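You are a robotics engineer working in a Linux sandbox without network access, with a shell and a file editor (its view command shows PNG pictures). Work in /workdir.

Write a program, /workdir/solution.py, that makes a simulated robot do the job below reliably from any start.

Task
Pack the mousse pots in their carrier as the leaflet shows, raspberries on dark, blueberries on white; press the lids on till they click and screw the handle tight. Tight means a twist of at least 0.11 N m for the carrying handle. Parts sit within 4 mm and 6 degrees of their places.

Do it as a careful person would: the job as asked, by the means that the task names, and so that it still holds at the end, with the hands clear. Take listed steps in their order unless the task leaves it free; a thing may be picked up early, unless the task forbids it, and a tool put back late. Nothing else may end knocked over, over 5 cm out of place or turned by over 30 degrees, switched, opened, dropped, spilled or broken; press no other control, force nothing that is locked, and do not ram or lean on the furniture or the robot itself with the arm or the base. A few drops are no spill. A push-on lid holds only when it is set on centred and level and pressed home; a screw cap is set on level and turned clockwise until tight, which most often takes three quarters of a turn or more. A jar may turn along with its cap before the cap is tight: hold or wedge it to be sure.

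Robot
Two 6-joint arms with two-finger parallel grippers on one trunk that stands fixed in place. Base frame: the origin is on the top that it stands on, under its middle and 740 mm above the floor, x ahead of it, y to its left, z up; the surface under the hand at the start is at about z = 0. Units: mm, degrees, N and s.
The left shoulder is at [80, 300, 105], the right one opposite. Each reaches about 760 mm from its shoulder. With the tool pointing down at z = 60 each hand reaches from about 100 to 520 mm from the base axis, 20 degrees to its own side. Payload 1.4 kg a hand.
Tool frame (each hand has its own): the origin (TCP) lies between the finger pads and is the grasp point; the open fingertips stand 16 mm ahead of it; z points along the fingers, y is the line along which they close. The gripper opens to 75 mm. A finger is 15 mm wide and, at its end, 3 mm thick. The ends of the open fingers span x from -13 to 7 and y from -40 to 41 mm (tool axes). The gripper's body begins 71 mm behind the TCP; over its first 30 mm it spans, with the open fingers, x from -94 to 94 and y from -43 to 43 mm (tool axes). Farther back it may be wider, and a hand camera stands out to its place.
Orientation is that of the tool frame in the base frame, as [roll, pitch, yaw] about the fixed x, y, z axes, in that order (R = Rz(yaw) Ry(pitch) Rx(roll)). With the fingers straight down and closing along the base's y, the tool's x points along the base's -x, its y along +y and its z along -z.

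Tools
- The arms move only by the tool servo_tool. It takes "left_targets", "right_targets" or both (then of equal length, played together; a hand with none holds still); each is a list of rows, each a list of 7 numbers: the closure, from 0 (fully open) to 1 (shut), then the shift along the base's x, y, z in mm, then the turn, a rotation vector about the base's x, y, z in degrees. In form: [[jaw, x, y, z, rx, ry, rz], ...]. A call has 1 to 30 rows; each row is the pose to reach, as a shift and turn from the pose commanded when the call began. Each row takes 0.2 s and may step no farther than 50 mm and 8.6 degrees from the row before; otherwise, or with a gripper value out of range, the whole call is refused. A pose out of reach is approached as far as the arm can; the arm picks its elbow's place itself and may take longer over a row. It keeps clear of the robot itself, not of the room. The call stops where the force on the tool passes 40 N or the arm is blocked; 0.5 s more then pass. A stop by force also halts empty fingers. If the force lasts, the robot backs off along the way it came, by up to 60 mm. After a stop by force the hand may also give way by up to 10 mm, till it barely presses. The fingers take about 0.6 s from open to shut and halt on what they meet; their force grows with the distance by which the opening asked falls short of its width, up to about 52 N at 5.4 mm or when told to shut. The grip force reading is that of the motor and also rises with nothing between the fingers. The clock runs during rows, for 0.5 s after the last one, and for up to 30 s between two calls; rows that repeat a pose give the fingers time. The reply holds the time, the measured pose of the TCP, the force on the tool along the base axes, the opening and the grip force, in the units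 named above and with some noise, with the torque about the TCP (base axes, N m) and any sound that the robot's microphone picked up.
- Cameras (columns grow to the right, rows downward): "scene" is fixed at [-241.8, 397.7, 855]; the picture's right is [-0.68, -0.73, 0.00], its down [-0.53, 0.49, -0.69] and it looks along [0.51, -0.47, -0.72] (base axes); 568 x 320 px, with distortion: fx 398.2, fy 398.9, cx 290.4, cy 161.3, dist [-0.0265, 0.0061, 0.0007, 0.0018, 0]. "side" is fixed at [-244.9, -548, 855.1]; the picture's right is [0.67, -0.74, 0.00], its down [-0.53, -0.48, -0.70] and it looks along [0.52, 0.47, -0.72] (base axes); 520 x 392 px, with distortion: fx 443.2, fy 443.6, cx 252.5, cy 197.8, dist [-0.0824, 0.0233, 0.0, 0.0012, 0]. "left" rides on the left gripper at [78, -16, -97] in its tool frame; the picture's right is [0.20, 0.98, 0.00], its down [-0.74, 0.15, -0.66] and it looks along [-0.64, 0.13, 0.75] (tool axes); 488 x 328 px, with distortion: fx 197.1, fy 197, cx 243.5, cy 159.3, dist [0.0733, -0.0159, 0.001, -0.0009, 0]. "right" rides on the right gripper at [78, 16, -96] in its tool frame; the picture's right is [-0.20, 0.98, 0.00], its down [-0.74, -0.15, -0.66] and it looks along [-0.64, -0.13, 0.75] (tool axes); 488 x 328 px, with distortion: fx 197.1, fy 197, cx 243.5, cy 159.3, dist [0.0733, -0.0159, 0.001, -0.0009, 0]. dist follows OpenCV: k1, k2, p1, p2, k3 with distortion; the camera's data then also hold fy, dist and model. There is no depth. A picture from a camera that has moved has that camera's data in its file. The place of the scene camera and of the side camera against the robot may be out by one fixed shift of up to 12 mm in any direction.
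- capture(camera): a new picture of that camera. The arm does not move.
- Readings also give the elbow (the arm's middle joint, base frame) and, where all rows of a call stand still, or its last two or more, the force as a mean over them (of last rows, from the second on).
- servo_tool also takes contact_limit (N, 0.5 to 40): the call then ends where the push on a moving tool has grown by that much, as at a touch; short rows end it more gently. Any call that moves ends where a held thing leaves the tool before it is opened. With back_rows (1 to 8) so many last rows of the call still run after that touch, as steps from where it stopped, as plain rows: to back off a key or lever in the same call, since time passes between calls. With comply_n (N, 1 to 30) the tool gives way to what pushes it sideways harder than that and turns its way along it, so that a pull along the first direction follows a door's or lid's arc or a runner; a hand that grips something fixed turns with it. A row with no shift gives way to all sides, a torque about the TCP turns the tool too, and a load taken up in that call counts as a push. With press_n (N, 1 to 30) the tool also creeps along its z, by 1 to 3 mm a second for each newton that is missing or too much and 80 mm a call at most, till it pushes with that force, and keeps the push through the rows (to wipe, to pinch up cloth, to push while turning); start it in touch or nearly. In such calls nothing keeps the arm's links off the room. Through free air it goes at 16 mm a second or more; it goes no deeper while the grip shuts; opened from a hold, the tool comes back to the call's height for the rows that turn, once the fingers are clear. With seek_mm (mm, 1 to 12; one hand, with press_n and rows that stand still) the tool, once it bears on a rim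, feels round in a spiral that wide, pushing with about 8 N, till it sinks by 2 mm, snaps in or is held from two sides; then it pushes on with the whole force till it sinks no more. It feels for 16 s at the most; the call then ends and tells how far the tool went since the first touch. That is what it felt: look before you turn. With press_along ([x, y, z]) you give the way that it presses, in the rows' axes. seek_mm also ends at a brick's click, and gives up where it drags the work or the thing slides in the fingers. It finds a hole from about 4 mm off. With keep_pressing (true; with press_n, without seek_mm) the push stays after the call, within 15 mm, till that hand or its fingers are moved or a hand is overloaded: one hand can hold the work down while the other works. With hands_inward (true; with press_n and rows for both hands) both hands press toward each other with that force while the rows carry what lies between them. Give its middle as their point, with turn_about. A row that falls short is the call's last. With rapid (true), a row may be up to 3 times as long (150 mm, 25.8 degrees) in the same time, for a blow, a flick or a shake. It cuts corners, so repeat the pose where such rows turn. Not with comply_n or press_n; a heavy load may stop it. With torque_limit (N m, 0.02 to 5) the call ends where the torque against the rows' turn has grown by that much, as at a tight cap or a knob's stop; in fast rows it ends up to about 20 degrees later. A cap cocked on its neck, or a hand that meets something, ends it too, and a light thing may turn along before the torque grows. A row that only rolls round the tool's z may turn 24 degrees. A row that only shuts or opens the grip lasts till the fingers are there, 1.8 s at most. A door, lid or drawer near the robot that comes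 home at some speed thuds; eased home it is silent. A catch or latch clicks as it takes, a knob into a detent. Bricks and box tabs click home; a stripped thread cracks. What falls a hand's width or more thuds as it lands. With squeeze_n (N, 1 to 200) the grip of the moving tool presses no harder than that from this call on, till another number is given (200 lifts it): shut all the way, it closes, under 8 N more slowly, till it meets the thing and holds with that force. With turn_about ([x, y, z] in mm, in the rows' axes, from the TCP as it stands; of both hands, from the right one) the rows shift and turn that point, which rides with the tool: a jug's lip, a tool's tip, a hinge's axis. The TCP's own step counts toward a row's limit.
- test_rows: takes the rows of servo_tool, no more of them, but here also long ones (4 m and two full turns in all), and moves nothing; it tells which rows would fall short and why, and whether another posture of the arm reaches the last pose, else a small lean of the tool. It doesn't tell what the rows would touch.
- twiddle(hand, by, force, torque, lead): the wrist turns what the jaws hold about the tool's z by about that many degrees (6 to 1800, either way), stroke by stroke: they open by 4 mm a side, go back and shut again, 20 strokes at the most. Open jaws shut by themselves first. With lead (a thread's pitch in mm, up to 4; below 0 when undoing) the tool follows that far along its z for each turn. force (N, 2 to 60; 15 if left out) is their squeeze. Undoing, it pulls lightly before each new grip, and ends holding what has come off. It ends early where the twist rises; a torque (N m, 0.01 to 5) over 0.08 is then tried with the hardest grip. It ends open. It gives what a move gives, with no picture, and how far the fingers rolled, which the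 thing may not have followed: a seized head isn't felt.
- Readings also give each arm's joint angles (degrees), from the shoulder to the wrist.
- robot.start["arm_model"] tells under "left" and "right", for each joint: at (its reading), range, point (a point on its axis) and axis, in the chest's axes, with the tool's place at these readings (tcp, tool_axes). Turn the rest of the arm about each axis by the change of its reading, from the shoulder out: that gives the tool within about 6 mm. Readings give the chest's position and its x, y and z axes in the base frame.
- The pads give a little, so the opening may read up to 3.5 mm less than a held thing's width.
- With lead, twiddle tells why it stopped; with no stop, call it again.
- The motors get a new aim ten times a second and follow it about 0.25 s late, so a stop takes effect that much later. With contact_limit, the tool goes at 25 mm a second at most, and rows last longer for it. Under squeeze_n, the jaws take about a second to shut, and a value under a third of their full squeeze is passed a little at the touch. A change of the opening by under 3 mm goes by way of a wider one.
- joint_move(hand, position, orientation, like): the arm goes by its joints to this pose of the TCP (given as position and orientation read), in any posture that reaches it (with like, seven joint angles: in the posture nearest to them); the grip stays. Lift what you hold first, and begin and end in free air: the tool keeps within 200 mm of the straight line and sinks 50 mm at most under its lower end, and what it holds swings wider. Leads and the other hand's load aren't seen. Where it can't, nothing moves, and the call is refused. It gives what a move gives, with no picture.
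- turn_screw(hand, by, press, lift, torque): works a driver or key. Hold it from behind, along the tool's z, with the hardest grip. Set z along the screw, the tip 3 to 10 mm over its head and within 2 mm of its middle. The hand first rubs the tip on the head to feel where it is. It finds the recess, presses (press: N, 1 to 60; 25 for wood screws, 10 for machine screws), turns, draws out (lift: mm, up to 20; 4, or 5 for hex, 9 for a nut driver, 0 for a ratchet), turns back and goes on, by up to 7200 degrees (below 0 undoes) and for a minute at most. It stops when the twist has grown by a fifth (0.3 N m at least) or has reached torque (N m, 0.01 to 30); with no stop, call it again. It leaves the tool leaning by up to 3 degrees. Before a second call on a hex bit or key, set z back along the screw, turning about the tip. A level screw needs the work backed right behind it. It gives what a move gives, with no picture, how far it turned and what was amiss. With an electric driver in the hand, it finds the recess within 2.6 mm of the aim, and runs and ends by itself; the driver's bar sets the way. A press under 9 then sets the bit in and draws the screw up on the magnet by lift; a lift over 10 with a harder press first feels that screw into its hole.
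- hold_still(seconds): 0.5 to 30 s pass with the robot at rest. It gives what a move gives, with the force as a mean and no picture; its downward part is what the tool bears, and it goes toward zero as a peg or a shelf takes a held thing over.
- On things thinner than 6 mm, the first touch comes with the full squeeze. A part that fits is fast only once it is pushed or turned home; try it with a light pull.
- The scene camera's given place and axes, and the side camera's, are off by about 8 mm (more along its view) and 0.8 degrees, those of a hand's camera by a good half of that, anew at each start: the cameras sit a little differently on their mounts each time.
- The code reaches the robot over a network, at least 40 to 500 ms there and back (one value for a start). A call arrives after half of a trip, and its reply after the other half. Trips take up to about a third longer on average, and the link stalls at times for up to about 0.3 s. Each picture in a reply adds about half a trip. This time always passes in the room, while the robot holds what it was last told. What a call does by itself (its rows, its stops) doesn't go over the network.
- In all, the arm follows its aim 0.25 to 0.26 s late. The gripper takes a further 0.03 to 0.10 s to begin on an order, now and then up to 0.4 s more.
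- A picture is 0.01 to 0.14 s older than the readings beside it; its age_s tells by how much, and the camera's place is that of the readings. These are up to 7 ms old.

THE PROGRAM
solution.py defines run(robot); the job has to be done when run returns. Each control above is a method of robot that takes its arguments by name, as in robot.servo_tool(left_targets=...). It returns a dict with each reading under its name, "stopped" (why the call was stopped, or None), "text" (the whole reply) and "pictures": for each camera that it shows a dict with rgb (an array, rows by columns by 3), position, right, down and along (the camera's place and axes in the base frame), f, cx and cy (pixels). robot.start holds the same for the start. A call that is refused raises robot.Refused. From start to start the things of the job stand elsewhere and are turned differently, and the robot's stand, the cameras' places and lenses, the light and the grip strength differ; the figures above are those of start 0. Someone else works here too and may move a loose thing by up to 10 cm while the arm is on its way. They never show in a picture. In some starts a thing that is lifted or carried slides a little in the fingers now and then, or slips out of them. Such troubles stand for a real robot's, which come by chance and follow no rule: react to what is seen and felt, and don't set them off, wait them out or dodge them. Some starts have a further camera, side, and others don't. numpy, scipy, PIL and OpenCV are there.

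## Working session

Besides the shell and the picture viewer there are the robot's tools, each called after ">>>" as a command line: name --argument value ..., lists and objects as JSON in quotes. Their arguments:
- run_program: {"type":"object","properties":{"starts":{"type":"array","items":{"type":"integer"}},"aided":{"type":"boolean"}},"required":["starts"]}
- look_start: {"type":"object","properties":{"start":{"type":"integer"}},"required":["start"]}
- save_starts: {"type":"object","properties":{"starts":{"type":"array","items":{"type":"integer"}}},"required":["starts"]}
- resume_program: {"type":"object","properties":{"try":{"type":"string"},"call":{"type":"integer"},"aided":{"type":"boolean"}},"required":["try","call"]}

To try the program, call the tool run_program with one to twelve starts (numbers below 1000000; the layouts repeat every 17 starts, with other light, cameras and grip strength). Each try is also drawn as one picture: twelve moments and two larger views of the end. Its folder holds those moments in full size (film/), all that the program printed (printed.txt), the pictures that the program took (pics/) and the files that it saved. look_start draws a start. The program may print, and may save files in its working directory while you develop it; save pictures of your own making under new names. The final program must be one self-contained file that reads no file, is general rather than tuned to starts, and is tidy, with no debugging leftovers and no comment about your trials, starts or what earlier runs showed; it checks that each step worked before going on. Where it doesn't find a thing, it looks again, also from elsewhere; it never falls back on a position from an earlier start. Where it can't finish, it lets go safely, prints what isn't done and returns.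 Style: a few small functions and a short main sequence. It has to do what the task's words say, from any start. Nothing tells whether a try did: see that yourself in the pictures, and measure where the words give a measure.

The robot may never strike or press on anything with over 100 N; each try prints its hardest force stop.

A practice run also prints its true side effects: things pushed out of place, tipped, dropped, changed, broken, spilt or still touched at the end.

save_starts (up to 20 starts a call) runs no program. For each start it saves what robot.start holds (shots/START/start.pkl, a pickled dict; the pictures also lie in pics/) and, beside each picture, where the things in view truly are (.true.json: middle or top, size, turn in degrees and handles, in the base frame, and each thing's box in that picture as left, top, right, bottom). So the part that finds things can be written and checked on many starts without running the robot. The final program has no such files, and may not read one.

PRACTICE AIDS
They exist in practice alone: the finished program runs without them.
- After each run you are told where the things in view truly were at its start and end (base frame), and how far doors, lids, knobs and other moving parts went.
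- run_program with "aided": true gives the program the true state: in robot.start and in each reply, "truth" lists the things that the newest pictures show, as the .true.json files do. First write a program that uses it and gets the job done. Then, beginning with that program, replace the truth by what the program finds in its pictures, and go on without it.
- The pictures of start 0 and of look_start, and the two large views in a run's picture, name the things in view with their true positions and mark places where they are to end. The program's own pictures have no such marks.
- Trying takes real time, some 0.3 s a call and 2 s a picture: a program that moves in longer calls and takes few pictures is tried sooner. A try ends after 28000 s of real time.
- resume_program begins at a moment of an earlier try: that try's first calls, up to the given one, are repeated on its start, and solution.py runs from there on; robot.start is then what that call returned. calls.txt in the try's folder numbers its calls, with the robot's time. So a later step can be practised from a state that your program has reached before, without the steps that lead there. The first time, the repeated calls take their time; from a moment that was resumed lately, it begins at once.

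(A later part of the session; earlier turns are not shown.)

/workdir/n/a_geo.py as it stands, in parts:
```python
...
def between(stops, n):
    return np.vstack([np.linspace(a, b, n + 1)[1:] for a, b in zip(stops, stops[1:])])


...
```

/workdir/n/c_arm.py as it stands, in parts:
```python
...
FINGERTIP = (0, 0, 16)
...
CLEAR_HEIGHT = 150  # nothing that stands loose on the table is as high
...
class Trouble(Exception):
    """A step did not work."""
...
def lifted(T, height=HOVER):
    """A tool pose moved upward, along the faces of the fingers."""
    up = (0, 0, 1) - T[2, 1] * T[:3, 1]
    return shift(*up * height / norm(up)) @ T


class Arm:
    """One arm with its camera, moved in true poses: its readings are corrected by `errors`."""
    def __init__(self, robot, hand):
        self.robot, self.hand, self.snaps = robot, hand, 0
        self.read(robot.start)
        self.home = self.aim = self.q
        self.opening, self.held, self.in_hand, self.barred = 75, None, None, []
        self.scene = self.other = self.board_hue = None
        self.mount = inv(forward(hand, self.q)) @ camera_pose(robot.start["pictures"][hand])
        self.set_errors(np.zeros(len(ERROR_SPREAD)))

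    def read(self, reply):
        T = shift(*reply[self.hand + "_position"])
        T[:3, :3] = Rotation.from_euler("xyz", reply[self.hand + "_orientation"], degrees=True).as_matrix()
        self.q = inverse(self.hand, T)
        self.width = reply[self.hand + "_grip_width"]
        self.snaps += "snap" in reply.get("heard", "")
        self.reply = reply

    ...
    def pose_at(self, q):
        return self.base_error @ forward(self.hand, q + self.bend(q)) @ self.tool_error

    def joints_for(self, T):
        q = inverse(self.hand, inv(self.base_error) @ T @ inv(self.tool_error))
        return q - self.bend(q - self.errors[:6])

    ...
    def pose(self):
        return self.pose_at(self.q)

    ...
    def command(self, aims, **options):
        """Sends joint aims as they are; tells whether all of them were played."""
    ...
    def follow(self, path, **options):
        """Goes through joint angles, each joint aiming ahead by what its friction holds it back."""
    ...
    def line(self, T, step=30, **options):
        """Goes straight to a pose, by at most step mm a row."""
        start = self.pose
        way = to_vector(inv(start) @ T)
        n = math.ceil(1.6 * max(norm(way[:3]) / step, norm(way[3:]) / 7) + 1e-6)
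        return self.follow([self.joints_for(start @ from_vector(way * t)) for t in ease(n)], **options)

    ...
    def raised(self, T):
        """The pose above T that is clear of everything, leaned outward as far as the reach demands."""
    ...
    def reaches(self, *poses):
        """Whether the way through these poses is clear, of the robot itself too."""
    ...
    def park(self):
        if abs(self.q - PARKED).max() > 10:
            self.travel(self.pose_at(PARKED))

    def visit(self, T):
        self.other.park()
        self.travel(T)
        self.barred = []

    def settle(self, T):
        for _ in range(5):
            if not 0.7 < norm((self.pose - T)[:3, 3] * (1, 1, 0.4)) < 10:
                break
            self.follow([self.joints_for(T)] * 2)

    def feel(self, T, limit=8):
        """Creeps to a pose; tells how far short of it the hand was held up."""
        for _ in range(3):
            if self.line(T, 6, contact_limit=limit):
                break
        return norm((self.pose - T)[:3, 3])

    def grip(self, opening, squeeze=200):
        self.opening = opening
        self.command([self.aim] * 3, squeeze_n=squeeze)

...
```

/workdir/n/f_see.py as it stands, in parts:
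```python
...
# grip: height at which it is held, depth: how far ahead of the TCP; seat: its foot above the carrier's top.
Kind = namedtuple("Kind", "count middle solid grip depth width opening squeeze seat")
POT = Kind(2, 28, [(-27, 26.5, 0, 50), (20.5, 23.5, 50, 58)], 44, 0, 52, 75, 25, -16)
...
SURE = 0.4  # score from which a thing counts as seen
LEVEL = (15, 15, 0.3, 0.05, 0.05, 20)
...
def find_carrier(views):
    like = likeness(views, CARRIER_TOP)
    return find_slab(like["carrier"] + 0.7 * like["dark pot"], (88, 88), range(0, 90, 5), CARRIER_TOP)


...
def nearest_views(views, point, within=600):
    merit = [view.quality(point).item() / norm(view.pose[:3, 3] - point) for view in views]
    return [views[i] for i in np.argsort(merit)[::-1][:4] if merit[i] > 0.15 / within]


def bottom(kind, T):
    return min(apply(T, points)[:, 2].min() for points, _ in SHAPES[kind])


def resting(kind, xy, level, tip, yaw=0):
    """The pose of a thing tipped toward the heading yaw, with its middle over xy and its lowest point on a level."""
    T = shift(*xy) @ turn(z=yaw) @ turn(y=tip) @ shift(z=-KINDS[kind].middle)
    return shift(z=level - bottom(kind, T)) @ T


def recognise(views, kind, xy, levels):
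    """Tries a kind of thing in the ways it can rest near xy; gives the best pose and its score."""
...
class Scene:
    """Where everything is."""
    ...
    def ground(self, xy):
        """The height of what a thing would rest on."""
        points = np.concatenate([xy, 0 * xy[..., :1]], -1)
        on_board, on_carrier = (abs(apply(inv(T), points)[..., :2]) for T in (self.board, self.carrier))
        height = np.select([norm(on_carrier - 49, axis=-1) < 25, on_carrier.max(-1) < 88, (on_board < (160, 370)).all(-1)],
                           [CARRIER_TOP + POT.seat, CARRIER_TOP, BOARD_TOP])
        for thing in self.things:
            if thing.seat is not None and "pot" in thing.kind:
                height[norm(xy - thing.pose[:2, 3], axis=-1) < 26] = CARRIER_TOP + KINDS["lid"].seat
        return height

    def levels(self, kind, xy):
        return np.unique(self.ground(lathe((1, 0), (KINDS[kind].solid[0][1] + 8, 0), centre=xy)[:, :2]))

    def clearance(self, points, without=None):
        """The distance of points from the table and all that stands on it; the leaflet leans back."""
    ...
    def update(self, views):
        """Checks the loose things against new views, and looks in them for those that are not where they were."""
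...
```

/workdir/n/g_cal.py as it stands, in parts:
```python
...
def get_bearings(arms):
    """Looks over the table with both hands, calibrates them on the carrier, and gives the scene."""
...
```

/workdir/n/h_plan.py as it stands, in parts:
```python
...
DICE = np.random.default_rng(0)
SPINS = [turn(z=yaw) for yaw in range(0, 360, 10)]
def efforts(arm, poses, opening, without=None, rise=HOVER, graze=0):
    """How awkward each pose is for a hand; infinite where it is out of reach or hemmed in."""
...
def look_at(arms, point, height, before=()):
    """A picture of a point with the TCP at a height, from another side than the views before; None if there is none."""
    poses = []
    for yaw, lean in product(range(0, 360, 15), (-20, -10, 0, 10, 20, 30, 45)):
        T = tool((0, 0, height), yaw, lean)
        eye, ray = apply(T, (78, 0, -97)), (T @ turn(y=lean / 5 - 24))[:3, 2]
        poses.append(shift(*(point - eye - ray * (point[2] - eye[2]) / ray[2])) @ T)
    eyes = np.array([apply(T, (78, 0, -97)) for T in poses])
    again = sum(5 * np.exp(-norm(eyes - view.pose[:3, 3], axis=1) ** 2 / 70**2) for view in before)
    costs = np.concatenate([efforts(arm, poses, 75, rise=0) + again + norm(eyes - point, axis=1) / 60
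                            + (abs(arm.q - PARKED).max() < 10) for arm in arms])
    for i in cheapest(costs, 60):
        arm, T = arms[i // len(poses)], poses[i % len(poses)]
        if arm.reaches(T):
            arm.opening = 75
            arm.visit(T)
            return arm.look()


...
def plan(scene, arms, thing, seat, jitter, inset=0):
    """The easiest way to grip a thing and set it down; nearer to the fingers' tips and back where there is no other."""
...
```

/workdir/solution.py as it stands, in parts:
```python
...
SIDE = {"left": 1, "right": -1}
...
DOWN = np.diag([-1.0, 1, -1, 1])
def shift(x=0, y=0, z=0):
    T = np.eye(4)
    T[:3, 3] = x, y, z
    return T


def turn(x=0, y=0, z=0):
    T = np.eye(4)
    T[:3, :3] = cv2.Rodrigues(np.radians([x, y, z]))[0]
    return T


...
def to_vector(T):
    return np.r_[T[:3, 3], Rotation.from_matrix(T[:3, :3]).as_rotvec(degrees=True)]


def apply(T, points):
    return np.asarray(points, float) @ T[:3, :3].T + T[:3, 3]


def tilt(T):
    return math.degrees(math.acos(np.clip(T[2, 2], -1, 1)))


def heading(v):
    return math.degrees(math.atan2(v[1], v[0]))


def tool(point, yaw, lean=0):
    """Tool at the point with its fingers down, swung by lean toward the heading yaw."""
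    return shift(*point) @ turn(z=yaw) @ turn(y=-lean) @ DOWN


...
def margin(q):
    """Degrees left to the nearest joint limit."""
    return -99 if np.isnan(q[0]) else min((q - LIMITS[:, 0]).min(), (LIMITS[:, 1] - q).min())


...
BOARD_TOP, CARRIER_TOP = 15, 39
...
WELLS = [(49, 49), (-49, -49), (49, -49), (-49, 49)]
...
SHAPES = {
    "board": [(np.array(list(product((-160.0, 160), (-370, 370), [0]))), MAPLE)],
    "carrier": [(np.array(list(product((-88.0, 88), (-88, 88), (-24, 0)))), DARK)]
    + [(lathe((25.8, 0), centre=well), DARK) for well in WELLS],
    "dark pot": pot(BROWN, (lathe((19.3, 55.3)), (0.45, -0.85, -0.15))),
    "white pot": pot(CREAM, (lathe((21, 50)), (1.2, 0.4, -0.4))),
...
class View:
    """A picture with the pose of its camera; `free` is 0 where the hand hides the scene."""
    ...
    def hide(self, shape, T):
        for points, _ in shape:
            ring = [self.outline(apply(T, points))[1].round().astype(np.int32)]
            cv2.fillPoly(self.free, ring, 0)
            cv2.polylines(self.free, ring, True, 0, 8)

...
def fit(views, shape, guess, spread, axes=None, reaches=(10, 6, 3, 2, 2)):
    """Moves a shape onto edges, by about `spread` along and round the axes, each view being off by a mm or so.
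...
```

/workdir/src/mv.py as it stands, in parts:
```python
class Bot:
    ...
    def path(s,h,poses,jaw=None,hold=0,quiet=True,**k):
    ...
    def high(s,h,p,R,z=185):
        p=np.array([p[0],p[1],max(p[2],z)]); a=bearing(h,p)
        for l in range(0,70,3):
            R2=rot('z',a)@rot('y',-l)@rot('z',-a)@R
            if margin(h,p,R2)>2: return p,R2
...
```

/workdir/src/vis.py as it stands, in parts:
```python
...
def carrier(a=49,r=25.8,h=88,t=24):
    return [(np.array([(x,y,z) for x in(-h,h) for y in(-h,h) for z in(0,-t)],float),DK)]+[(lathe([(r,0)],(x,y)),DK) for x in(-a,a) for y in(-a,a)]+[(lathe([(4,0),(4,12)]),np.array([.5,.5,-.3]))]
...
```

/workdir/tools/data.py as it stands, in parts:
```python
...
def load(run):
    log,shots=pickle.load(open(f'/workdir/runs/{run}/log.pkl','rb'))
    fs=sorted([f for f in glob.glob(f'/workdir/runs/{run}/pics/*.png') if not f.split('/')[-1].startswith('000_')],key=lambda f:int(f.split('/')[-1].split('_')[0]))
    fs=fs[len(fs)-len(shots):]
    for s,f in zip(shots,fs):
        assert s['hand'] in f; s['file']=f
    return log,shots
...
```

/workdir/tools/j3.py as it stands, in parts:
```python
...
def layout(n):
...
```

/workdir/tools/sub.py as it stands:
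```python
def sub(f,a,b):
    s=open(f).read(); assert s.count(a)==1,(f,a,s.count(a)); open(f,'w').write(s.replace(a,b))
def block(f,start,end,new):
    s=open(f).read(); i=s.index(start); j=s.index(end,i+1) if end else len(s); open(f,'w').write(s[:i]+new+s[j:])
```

```bash
cd /workdir && export OMP_NUM_THREADS=1 OPENBLAS_NUM_THREADS=1 && cat > n/i_do.py <<'E'
# ---------------------------------------------------------------- handling

def seek(scene, arms, thing):
    """Looks from above till a thing is seen: where it was last, then ever farther off."""
    stops = np.array([[*product((170, 330, 490), range(-680, 851, 170), [CLEAR_HEIGHT])]])
    stops = sorted(stops[scene.clearance(stops) > 0][:, :2], key=lambda xy: norm(xy - thing.middle[:2]))
    stops, views = [thing.middle[:2]] * 2 + stops, []
    while stops and len(views) < 40:
        xy = stops.pop(0)
        views += look_at(arms, np.r_[xy, max(thing.middle[2], 0)], CLEAR_HEIGHT + 25, views)
        scene.update(views[-2:])
        if thing.score > SURE:
            if norm(thing.middle[:2] - xy) < 40:
                return views[-1:]
            stops.insert(0, thing.middle[:2])
    raise Trouble(f"a {thing.kind} can't be found")


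def inspect(scene, arms, thing):
    """Finds a thing's pose; from close by and several sides unless it plainly stands upright."""
    views = seek(scene, arms, thing)
    for _ in range(4):
        thing.pose, thing.score = recognise(views, thing.kind, thing.middle[:2], scene.levels(thing.kind, thing.middle[:2]))
        note('seen', thing, views[-1])  #D
        if tilt(thing.pose) < 3 and thing.score > 0.55 and "berry" not in thing.kind:
            return
        top = -bottom(thing.kind, DOWN @ thing.pose)
        views += look_at(arms, thing.middle, top + 35, views)
    thing.pose, thing.score = recognise(views, thing.kind, thing.middle[:2], scene.levels(thing.kind, thing.middle[:2]))
    if "pot" in thing.kind and tilt(thing.pose) > 60:
        thing.pose = mouth_first(views[1:], thing)
    note('seen', thing, views[-1])  #D


def mouth_first(views, thing):
    """The pose of a lying pot, turned the way round that fits better."""
    poses = [fit(views, SHAPES[thing.kind], shift(*thing.middle) @ turn(z=yaw) @ shift(*-thing.middle) @ thing.pose, LEVEL)[0] for yaw in (0, 180)]
    scores = [[fit([view], SHAPES[thing.kind][:2], T, LEVEL, reaches=(4, 3, 2, 2))[1] for view in views] for T in poses]
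    print('  mouth', np.array(scores))  #D
    return poses[np.sum(scores, 1).argmax()]


def sight_carrier(scene, view):
    """The carrier's pose as a view shows it; the scene follows it."""
    for thing in scene.things:
        if thing.seat is not None or thing is view.arm.held:
            view.hide(SHAPES[thing.kind], thing.pose)
    seen, score = fit([view], SHAPES["carrier"], scene.carrier, LEVEL)
    note_carrier(scene, seen, score, view)  #D
    if score < 0.55:
        guess = find_carrier([view])
        guess = guess @ turn(z=90 * round(heading((inv(guess) @ scene.carrier)[:, 0]) / 90))
        seen, score = fit([view], SHAPES["carrier"], guess, LEVEL)
        if score < 0.55:
            raise Trouble("the carrier is not in sight")
    scene.carrier = shift(*seen[:2, 3], CARRIER_TOP) @ turn(z=heading(seen[:, 0]))
    for thing in scene.things:
        if thing.seat is not None:
            thing.pose = scene.carrier @ thing.seat
    return seen


def release(arm):
    """Opens the fingers a little and draws them away upward."""
    arm.held = None
    arm.grip(min(arm.width + 14, 75))
    arm.line(lifted(arm.pose), 15)


def pick(move):
    arm, thing, kind = move.arm, move.thing, KINDS[move.thing.kind]
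    arm.opening = move.opening
    arm.visit(lifted(thing.pose @ move.grasp))
    seen, thing.score = fit([arm.look()], SHAPES[thing.kind], thing.pose, (3, 3, 0.3, 0.05, 0.05, 0.05), reaches=(6, 3, 2, 2))
    if thing.score < SURE:
        note('gone', thing, VIEWS[-1])  #D
        raise Trouble(f"the {thing.kind} is no longer where it was")
    thing.pose, grasp = seen, seen @ move.grasp
    note('hover', thing, VIEWS[-1])  #D
    arm.settle(lifted(grasp))
    short = arm.feel(grasp)
    if short < 6:
        arm.settle(grasp)
        arm.grip(0, kind.squeeze)
    say(arm, f'grip {short:.1f}', grasp)  #D
    if short >= 6 or abs(arm.width - kind.width) > 5:
        release(arm)
        raise Trouble(f"the fingers missed the {thing.kind}")
    in_hand = inv(arm.pose) @ seen
    arm.held, arm.origin = thing, arm.pose
    arm.in_hand = shift(y=-apply(in_hand, (0, 0, kind.grip))[1]) @ in_hand
    arm.line(lifted(arm.pose), 15)


def aim_over(scene, move, T):
    """Goes to T, and looks how the held thing sits in the fingers and where its goal is."""
    arm, thing = move.arm, move.thing
    arm.visit(T)
    view = arm.look()
    old = arm.in_hand  #D
    thing.pose, score = fit([View(view.picture, view.pose)], SHAPES[thing.kind], arm.pose @ arm.in_hand, (4, 0.3, 4, 0.3, 0.1 if "berry" in thing.kind else 3, 0.3), arm.pose)
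    arm.in_hand = inv(arm.pose) @ thing.pose
    note(f'held {score:.2f} {to_vector(arm.in_hand @ inv(old)).round(1)}', thing, view)  #D
    if move.final:
        seat = inv(scene.carrier) @ move.goal
        return move._replace(goal=sight_carrier(scene, view) @ seat)
    return move


def put(scene, move):
    arm, kind = move.arm, KINDS[move.thing.kind]
    move = aim_over(scene, move, arm.raised(move.goal @ inv(arm.in_hand)))
    for attempt in range(5):
        move = aim_over(scene, move, lifted(move.goal @ inv(arm.in_hand)))
        target = shift(*DICE.uniform(-0.6, 0.6, 2) * attempt) @ move.goal @ inv(arm.in_hand)
        entry, snaps = shift(z=kind.entry) @ target, arm.snaps
        arm.line(entry, 15)
        arm.settle(entry)
        say(arm, 'entry', entry)  #D
        arm.feel(shift(z=-kind.push if move.final else -1) @ target)
        say(arm, 'down', target)  #D
        if (arm.pose - target)[2, 3] < 3.5 or arm.snaps > snaps or not move.final:
            break
    else:
        raise Trouble(f"the {move.thing.kind} doesn't go into its place")
    release(arm)
    if move.final and move.thing.kind == "lid" and arm.snaps == snaps:
        press(arm, move.goal)


def press(arm, lid):
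    """Presses on the middle of a lid with shut fingers till it clicks."""
    snaps, T = arm.snaps, arm.pose
    on_top = shift(*apply(lid, (0, 0, 32)) - apply(T, FINGERTIP)) @ T
    arm.grip(0)
    arm.line(shift(z=5) @ on_top, 15)
    arm.settle(shift(z=5) @ on_top)
    for force in (10, 18):
        if arm.snaps == snaps:
            arm.feel(shift(z=-2 * force) @ on_top, force)
            say(arm, 'press', on_top)  #D
    arm.line(T, 15)
    if arm.snaps == snaps:
        raise Trouble("a lid doesn't click")


def put_back(arm):
    """Sets what a hand still holds down where it came from."""
    if arm.held:
        arm.visit(lifted(arm.origin))
        arm.feel(arm.origin)
        release(arm)


def pack(scene, arms, kind, place):
    """Brings a thing of a kind to its place in the carrier, and sees that it sits there."""
    seat, set_down = shift(*place, KINDS[kind].seat), False
    thing = max((thing for thing in scene.things if thing.kind == kind and thing.seat is None), key=lambda thing: thing.score)
    for attempt in range(9):
        try:
            for arm in arms:
                put_back(arm)
            inspect(scene, arms, thing)
            off = inv(scene.carrier @ seat) @ thing.pose
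            if set_down and norm(off[:2, 3]) < 3.2 and tilt(off) < 6:
                thing.seat = seat
                return
            set_down = False
            move = plan(scene, arms, thing, seat, attempt / 2)
            pick(move)
            put(scene, move)
            set_down = move.final
        except Trouble as trouble:
            print(f"Trying again: {trouble}.")
    raise Trouble(f"a {kind} could not be packed")


def stroke_for(scene, arms, handle):
    """The arm and the tool's poses for the longest easy clockwise stroke on the handle."""
    kind, strokes = KINDS["handle"], []
    for arm, lean in product(arms, range(0, 45, 5)):
        grasp = tool((0, 0, kind.grip + 2), 0, lean) @ shift(z=-kind.depth)
        poses = [scene.carrier @ spin @ grasp for spin in SPINS[::-1]] * 2
        costs = efforts(arm, poses, kind.opening, handle, rise=0)
        for i, n in product(range(len(SPINS)), range(4, 17, 2)):
            cost = costs[i:i + n + 1].max() - n
            if cost < np.inf and margin(arm.joints_for(lifted(poses[i + n // 2]))) > 2:
                strokes.append((cost, arm, poses[i:i + n + 1]))
    for _, arm, poses in sorted(strokes, key=lambda stroke: stroke[0])[:200]:
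        middle = poses[len(poses) // 2]
        if arm.reaches(lifted(middle), poses[0]) and arm.reaches(lifted(middle), poses[-1]):
            print(' stroke', arm.hand, len(poses), round(tilt(DOWN @ middle)), arm.joints_for(poses[0]).round(), arm.joints_for(poses[-1]).round())  #D
            return arm, poses
    raise Trouble("there is no way to turn the handle")


def screw(scene, arms):
    """Turns the handle stroke by stroke, with a grip that slips before it does harm, till the twist stays high."""
    kind = KINDS["handle"]
    arm, poses = stroke_for(scene, arms, scene.things[-1])
    middle = len(poses) // 2
    arm.opening = kind.opening
    arm.visit(lifted(poses[middle]))
    back = inv(scene.carrier)
    moved = sight_carrier(scene, arm.look()) @ back
    free, pressed = (between([arm.joints_for(shift(z=z) @ moved @ T) for T in poses], 2) for z in (0, -3))
    arm.feel(moved @ poses[middle])
    at, tight, turned = 2 * middle, 0, 0
    while tight < 2 and turned < 2200:
        arm.follow(free[at - 1::-1])
        arm.settle(arm.pose_at(free[0]))
        arm.grip(0, 18)
        if abs(arm.width - kind.width) > 5:
            break
        at, lead, log = 1, arm.aim - free[0], []
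        while tight < 2 and at < len(pressed):
            rows = pressed[at:at + (1 if tight else 4)]
            arm.command(rows + lead / 2)
            tight = (tight + 1) * (arm.reply[arm.hand + "_torque"][2] > 0.2)
            at, turned = at + len(rows), turned + 5 * len(rows)
            log.append(arm.reply[arm.hand + "_torque"][2])  #D
        say(arm, f'stroke {turned} {log}', arm.pose_at(free[at - 1]))  #D
        arm.grip(kind.width + 16)
    arm.follow(free[np.linspace(at - 1, 2 * middle, abs(at - 1 - 2 * middle) + 1, dtype=int)])
    arm.line(lifted(arm.pose), 15)
    if tight < 2:
        raise Trouble("the handle doesn't get tight")


# ---------------------------------------------------------------- the job

LEAFLET = [*product(["dark pot"], WELLS[2:]), *product(["white pot"], WELLS[:2]), *product(["raspberry"], WELLS[2:]),
           *product(["blueberry"], WELLS[:2]), *product(["lid"], WELLS), ("handle", (0, 0))]


def run(robot):
    robot = Spy(robot)  #D
    arms, to_do = [Arm(robot, hand) for hand in SIDE], list(LEAFLET)
    arms[0].other, arms[1].other = arms[::-1]
    try:
        scene = get_bearings(arms)
        note_scene(scene)  #D
        while to_do:
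            print('STEP', to_do[0], robot.n)  #D
            pack(scene, arms, *to_do[0])
            to_do.pop(0)
        screw(scene, arms)
    except (Trouble, robot.Refused) as trouble:
        print(f"Stopped: {trouble}. Not done:", *(f"{kind}," for kind, _ in to_do), "tightening the handle.")
    except Exception:  #D
        import traceback; print(traceback.format_exc())  #D
    dump(robot, arms)  #D
    for arm in arms:
        put_back(arm)
        arm.park()
E
python3 - <<'E'
import sys; sys.path[:0]=['tools']
from sub import *
f='n/h_plan.py'
sub(f,"            return arm.look()\n","            return [arm.look()]\n    return []\n")
sub(f,'"""A picture of a point with the TCP at a height, from another side than the views before; None if there is none."""','"""A list of one view of a point, with the TCP at a height and from another side than those before, or of none."""')
f='n/f_see.py'
block(f,"Kind = namedtuple","SP = {}",'''# entry: from how high it is eased into its place; push: how far beyond it the hand then aims.
Kind = namedtuple("Kind", "count middle solid grip depth width opening squeeze seat entry push")
POT = Kind(2, 28, [(-27, 26.5, 0, 50), (20.5, 23.5, 50, 58)], 44, 0, 52, 75, 25, -16, 21, 2)
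KINDS = {
    "dark pot": POT,
    "white pot": POT,
    "raspberry": Kind(2, 9.5, [(-11, 11, 0, 20)], 9.5, 9, 20.5, 42, 6, 34, 5, 0.5),
    "blueberry": Kind(2, 8.5, [(-11, 10.5, 0, 17)], 8.5, 10, 20, 42, 6, 34, 5, 0.5),
    "lid": Kind(4, 16, [(-27, 27, 0, 32)], 7, 11, 52.5, 75, 35, 34, 12, 18),
    "handle": Kind(1, 8, [(-13, 13, 0, 15), (-5, 5, 15, 88), (-18, 18, 88, 114)], 102, 3, 34.5, 60, 25, 4, 12, 3),
}
''')
sub(f,'''        for thing in self.things:
            near = nearest_views(views, thing.middle, 100)''','''        for thing in self.things:
            near = nearest_views(views, thing.middle, 100)''')
f='n/c_arm.py'
sub(f,"self.opening, self.held, self.in_hand, self.barred = 75, None, None, []","self.opening, self.barred = 75, []\n        self.held = self.in_hand = self.origin = None")
sub(f,'''                break
        return norm((self.pose - T)[:3, 3])''','''                break
        short = norm((self.pose - T)[:3, 3])
        if short > 4:
            self.command([self.q])
        return short''')
E
cat > n/x_aid.py <<'E'


np.set_printoptions(suppress=True,linewidth=200,precision=2)
NAMES={'pot carrier':'carrier','dark mousse pot':'dark pot','white mousse pot':'white pot','raspberry':'raspberry','blueberry':'blueberry','dome lid':'lid','carrying handle':'handle'}
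import pickle
class Spy:
    def __init__(s,r): s.r=r; s.start=r.start; s.Refused=r.Refused; s.truth=r.start.get('truth'); s.n=0
    def __getattr__(s,n):
        def f(**k):
            r=getattr(s.r,n)(**k); s.n+=1
            if n=='capture': s.truth=r.get('truth')
            elif n!='test_rows' and (r.get('heard') or r['stopped'] or 'out of reach' in r['text']): print(f'  ! #{s.n}',extra(r)[:200])
            return r
        return f
def tpose(t): return shift(*t['centre'][:2],t['foot_top_z'][0]+24*('carrier' in t['name']))@turn(z=(t['yaw']+45)%90-45)
def things(T,k): return [t for t in T or [] if NAMES.get(t['name'])==k]
STD=('position','orientation','ft_force','mean force','torque','grip_width','gripper_force','joint angles','elbow','joints allow','chest','time_s')
def extra(r): return (' | '.join(l for l in r['text'].split('\n') if not any(s in l.split(':')[0] and len(l.split(':')[0])<55 for s in STD))).replace('the force on the tool changed by as much as was asked','touch').replace("; the commanded pose now lies on the row's line, as far along as the tool got",'')
def say(a,tag,T=None):
    r=a.reply; h=a.hand
    print(f"  #{a.robot.n} t{r['time_s']:.0f} {tag}",a.pose[:3,3].round(1) if T is None else np.r_[(a.pose-T)[:3,3],to_vector(a.pose@inv(T))[3:]].round(1),'F',r[h+'_ft_force'],'w',a.width,'snaps',a.snaps)
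HEIGHT={'dark pot':58,'white pot':58,'raspberry':20,'blueberry':17,'lid':32,'handle':114}
def note(tag,thing,v):
    c=apply(thing.pose,(0,0,HEIGHT[thing.kind]/2)); L=things(v.truth,thing.kind); s=''
    if L: t=min(L,key=lambda t:norm(c-t['centre'])); s=f"| err {(c-t['centre']).round(1)} T{t['tilt']}"
    v.tag=(tag.split()[0],thing.kind,thing.pose); print(f'  v{VIEWS.index(v)} {tag} {c.round(1)} T{tilt(thing.pose):.1f} s{thing.score:.2f}',s)
def note_carrier(scene,seen,score,v):
    L=things(v.truth,'carrier'); print(f'    carrier s{score:.2f}',np.r_[(seen-scene.carrier)[:3,3],to_vector(inv(scene.carrier)@seen)[5]].round(1),'| err',(seen-tpose(L[0]))[:3,3].round(1) if L else '')
def note_scene(scene): print('SCENE',scene.carrier[:2,3].round(1),round(heading(scene.carrier[:,0])),*[f'{t.kind[0]}{t.middle.round()}T{tilt(t.pose):.0f}s{t.score:.2f}' for t in scene.things])
VIEWS=[]
_look=Arm.look
def look(self):
    v=_look(self); v.truth=self.robot.truth; v.width=self.width; v.n=self.robot.n; VIEWS.append(v); sc=self.scene
    v.state=sc and dict(carrier=sc.carrier,things=[(t.kind,t.pose,t.score,t.seat) for t in sc.things],held=self.held and sc.things.index(self.held),in_hand=self.in_hand)
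    return v
Arm.look=look
def dump(robot,arms,**k):
    sc=arms[0].scene
    pickle.dump(dict(k,board=sc and sc.board,room=sc and sc.room.astype('f2'),truth=robot.start.get('truth'),arms=[{k:v for k,v in a.__dict__.items() if k not in('robot','reply','other','scene','held')} for a in arms],
      views=[dict(hand=v.arm.hand,q=v.q,width=v.width,n=v.n,truth=v.truth,state=v.state,tag=getattr(v,'tag',''),lens={k:x for k,x in v.picture.items() if k!='rgb'}) for v in VIEWS]),open('data.pkl','wb'))
E
cat > mk <<'E'
#!/bin/sh
cat n/[a-w]_*.py n/x_aid.py ${1:+n/exp/$1.py} | grep -v "print('cal'" | sed "s/print('calib', x.round(1), /print('calib', [len(s) for s in sights.values()], /" > solution.py
python3 -c "exec(open('solution.py').read())"
E
./mk
cat > tools/fake2.py <<'E'
# dry run: kinematic fake robot + fake vision on a saved layout
import sys; sys.path[:0]=['tools']
from j3 import layout, R
import j3, old
from old import *
class Fake:
    Refused=ValueError
    def __init__(s,n):
        s.start=pickle.load(open(f'shots/{n}/start.pkl','rb')); s.r=dict(s.start,stopped=None,text=''); s.t=0; s.pics=0
    def servo_tool(s,**k):
        for h in SIDE:
            if h+'_targets' in k:
                rows=np.array(k[h+'_targets']); p=np.array(s.r[h+'_position']); R=Rotation.from_euler('xyz',s.r[h+'_orientation'],degrees=True)
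                Rs=Rotation.from_rotvec(np.vstack([[0,0,0],rows[:,4:]]),degrees=True)
                assert len(rows)<=30 and norm(np.diff(np.vstack([[0,0,0],rows[:,1:4]]),axis=0),axis=1).max()<50 and np.degrees((Rs[1:]*Rs[:-1].inv()).magnitude()).max()<8.6
                s.r[h+'_position']=p+rows[-1,1:4]; s.r[h+'_orientation']=(Rs[-1]*R).as_euler('xyz',degrees=True); s.t+=len(rows)*.2+.8
                s.r[h+'_grip_width']=max(75*(1-rows[-1,0]),s.w); s.r['heard']='snap' if 'contact_limit' in k else ''
        return dict(s.r)
    def hold_still(s,**k): s.t+=.8; return dict(s.r)
    def capture(s,camera): s.pics+=1; return s.start
    def test_rows(s,**k):
        assert len(list(k.values())[0])<=30; return {'text':''}
n=int(sys.argv[1]); F=Fake(n); F.w=0; sc,_=layout(n)
def gb(arms):
    for a in arms: a.line(a.raised(a.pose),15); a.scene=sc
    return sc
old.get_bearings=gb; old.fit=lambda v,s,g,*a,**k:(g,.9); Scene.update=lambda s,v:None
def rec(v,k,xy,l):
    t=min(sc.things,key=lambda t:norm(t.middle[:2]-xy)+99*(t.kind!=k)); F.w=KINDS[k].width
    return (resting(k,xy,15,0) if 5<tilt(t.pose)<25 and abs(bottom(k,t.pose)-14)<1.5 else t.pose),.9
old.recognise=rec; old.mouth_first=lambda v,t:t.pose
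old.run(F); print(F.t,F.pics)
E
python3 tools/fake2.py 0 | grep -v '^  ' | cut -c1-170
```

```text
SCENE [ 220. -115.] -23 d[443. 116.  43.]T0s1.00 d[397. -59.  43.]T0s1.00 w[116. 149.  26.]T88s1.00 w[329. 169.  43.]T0s1.00 r[386. 242.  24.]T0s1.00 r[ 490. -177.   24.]
STEP ('dark pot', (49, -49)) 2
 plan left cost 1.0 lean 25 inset 0 goal [ 246. -179.   23.] tip 0 n 7 [-25.  22.  95.  39.  -2.   3.] [-69.  43.  59.  53.  -2.   4.]
STEP ('dark pot', (-49, 49)) 49
 plan right cost 0.4 lean 15 inset 0 goal [194. -51.  23.] tip 0 n 5 [36. 28. 84. 53. -1.  4.] [ 62.  -0. 118.  48.  -1.   5.]
STEP ('white pot', (49, 49)) 94
 plan left cost 8.3 lean 55 inset 0 goal [284. -89.  23.] tip 0 n 68 [-120.   -4.  146.   56.   28.   55.] [-59.   8. 125.  -8.  -3.   2.]
STEP ('white pot', (-49, -49)) 159
 plan left cost 0.5 lean 20 inset 0 goal [ 156. -141.   23.] tip 0 n 6 [-26.  -1. 121.  40.  -1.   3.] [-78.  32.  77.  51.   2.  -5.]
STEP ('raspberry', (49, -49)) 203
 plan left cost 4.0 lean 25 inset 0 goal [ 246. -179.   73.] tip 0 n 15 [-10.   3. 124.  28.   1.  -1.] [-68.  42.  55.  57.  -2.   4.]
STEP ('raspberry', (-49, 49)) 288
 plan right cost 3.6 lean 20 inset 0 goal [194. -51.  73.] tip 0 n 9 [16. 31. 85. 43. -2.  5.] [ 62.  -7. 118.  48.  -2.   5.]
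Trying again: the fingers missed the raspberry.
 plan right cost 3.7 lean 15 inset 0 goal [194. -51.  73.] tip 0 n 9 [16. 36. 76. 53. -4. 15.] [ 62.  -2. 113.  54.  -1.   5.]
Trying again: the fingers missed the raspberry.
 plan right cost 3.7 lean 20 inset 0 goal [194. -51.  73.] tip 0 n 10 [16. 31. 85. 43. -2.  5.] [ 62.  -7. 118.  48.  -2.   5.]
Trying again: the fingers missed the raspberry.
 plan right cost 3.8 lean 20 inset 0 goal [194. -51.  73.] tip 0 n 9 [17. 32. 85. 44. -5. 15.] [ 62.  -7. 118.  48.  -2.   5.]
Trying again: the fingers missed the raspberry.
 plan right cost 3.9 lean 20 inset 0 goal [194. -51.  73.] tip 0 n 9 [17. 32. 85. 44. -5. 15.] [ 62.  -7. 118.  48.  -2.   5.]
Trying again: the fingers missed the raspberry.
 plan right cost 3.8 lean 20 inset 0 goal [194. -51.  73.] tip 0 n 9 [16. 31. 85. 43.  2. -5.] [ 62.  -7. 118.  48.  -2.   5.]
Trying again: the fingers missed the raspberry.
 plan right cost 4.0 lean 10 inset 0 goal [194. -51.  73.] tip 0 n 9 [16. 42. 67. 61. -3. 14.] [ 62.   3. 108.  59.  -1.   4.]
Trying again: the fingers missed the raspberry.
 plan right cost 3.9 lean 15 inset 0 goal [194. -51.  73.] tip 0 n 8 [16. 36. 76. 53. -4. 15.] [ 62.  -2. 113.  54.  -1.   5.]
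Trying again: the fingers missed the raspberry.
 plan right cost 3.8 lean 15 inset 0 goal [194. -51.  73.] tip 0 n 8 [16. 36. 76. 53. -4. 15.] [ 62.  -2. 113.  54.  -1.   5.]
Trying again: the fingers missed the raspberry.
Stopped: a raspberry could not be packed. Not done: raspberry, blueberry, blueberry, lid, lid, lid, lid, handle, tightening the handle.
935.5999999999965 91
```

```bash
cd /workdir && export OMP_NUM_THREADS=1 OPENBLAS_NUM_THREADS=1 && sed -i 's/^old.run(F)/old.FRICTION*=0\nold.run(F)/' tools/fake2.py && (python3 tools/fake2.py 0 | grep -v '^  ' | cut -c1-170 | tail -12 & python3 tools/fake2.py 11 | grep -v '^  ' | cut -c1-170 | tail -8; wait)
```

```text
 plan right cost 1.8 lean 15 inset 0 goal [284. -89.  73.] tip 0 n 6 [ 5. 33. 83. 50. -4. 14.] [ 43.   3. 108.  53.   1.  -4.]
STEP ('lid', (-49, -49)) 443
 plan right cost 1.9 lean 20 inset 0 goal [ 156. -141.   73.] tip 0 n 6 [24. 35. 80. 45. -1.  3.] [ 59. -30. 134.  56.  -1.   2.]
STEP ('lid', (49, -49)) 470
 plan right cost 1.6 lean 20 inset 0 goal [ 246. -179.   73.] tip 0 n 6 [-15.  33.  83.  44.   2.  -5.] [ 33. -21. 129.  52.   1.  -4.]
STEP ('lid', (-49, 49)) 497
 plan right cost 1.9 lean 15 inset 0 goal [194. -51.  73.] tip 0 n 8 [-20.  -8. 132.  41.   5. -20.] [ 62.  -2. 114.  53.  -1.   5.]
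STEP ('handle', (0, 0)) 524
 plan right cost 0.3 lean 20 inset 0 goal [ 220. -115.   43.] tip 0 n 3 [ -1.   2. 103.  56.   1.  -2.] [ 49. -15. 112.  63.  -1.   2.]
 stroke right 17 10 [ 52.  -6. 104.  79.  10. -74.] [ 46.  -6. 104.  80. -10.  79.]
Stopped: the handle doesn't get tight. Not done: tightening the handle.
1123.9999999999977 102
 plan right cost 1.7 lean 15 inset 0 goal [ 235. -138.   73.] tip 0 n 7 [  7.   9. 115.  41.   1.  -3.] [ 43. -12. 122.  55.   0.  -0.]
STEP ('lid', (-49, 49)) 538
 plan right cost 1.9 lean 20 inset 0 goal [193.  -6.  73.] tip 0 n 6 [22. 36. 79. 46. -1.  2.] [ 66.   2. 111.  48.  -1.   3.]
STEP ('handle', (0, 0)) 565
 plan right cost 7.3 lean 70 inset 0 goal [214. -72.  43.] tip 0 n 15 [-29.  33.  88.  74.   9.  32.] [ 59. -53. 155.   7.  -6.   2.]
 stroke right 17 10 [ 59.   1.  98.  79.  10. -74.] [ 53.   1.  98.  80. -10.  80.]
Stopped: the handle doesn't get tight. Not done: tightening the handle.
1256.9999999999936 110
```

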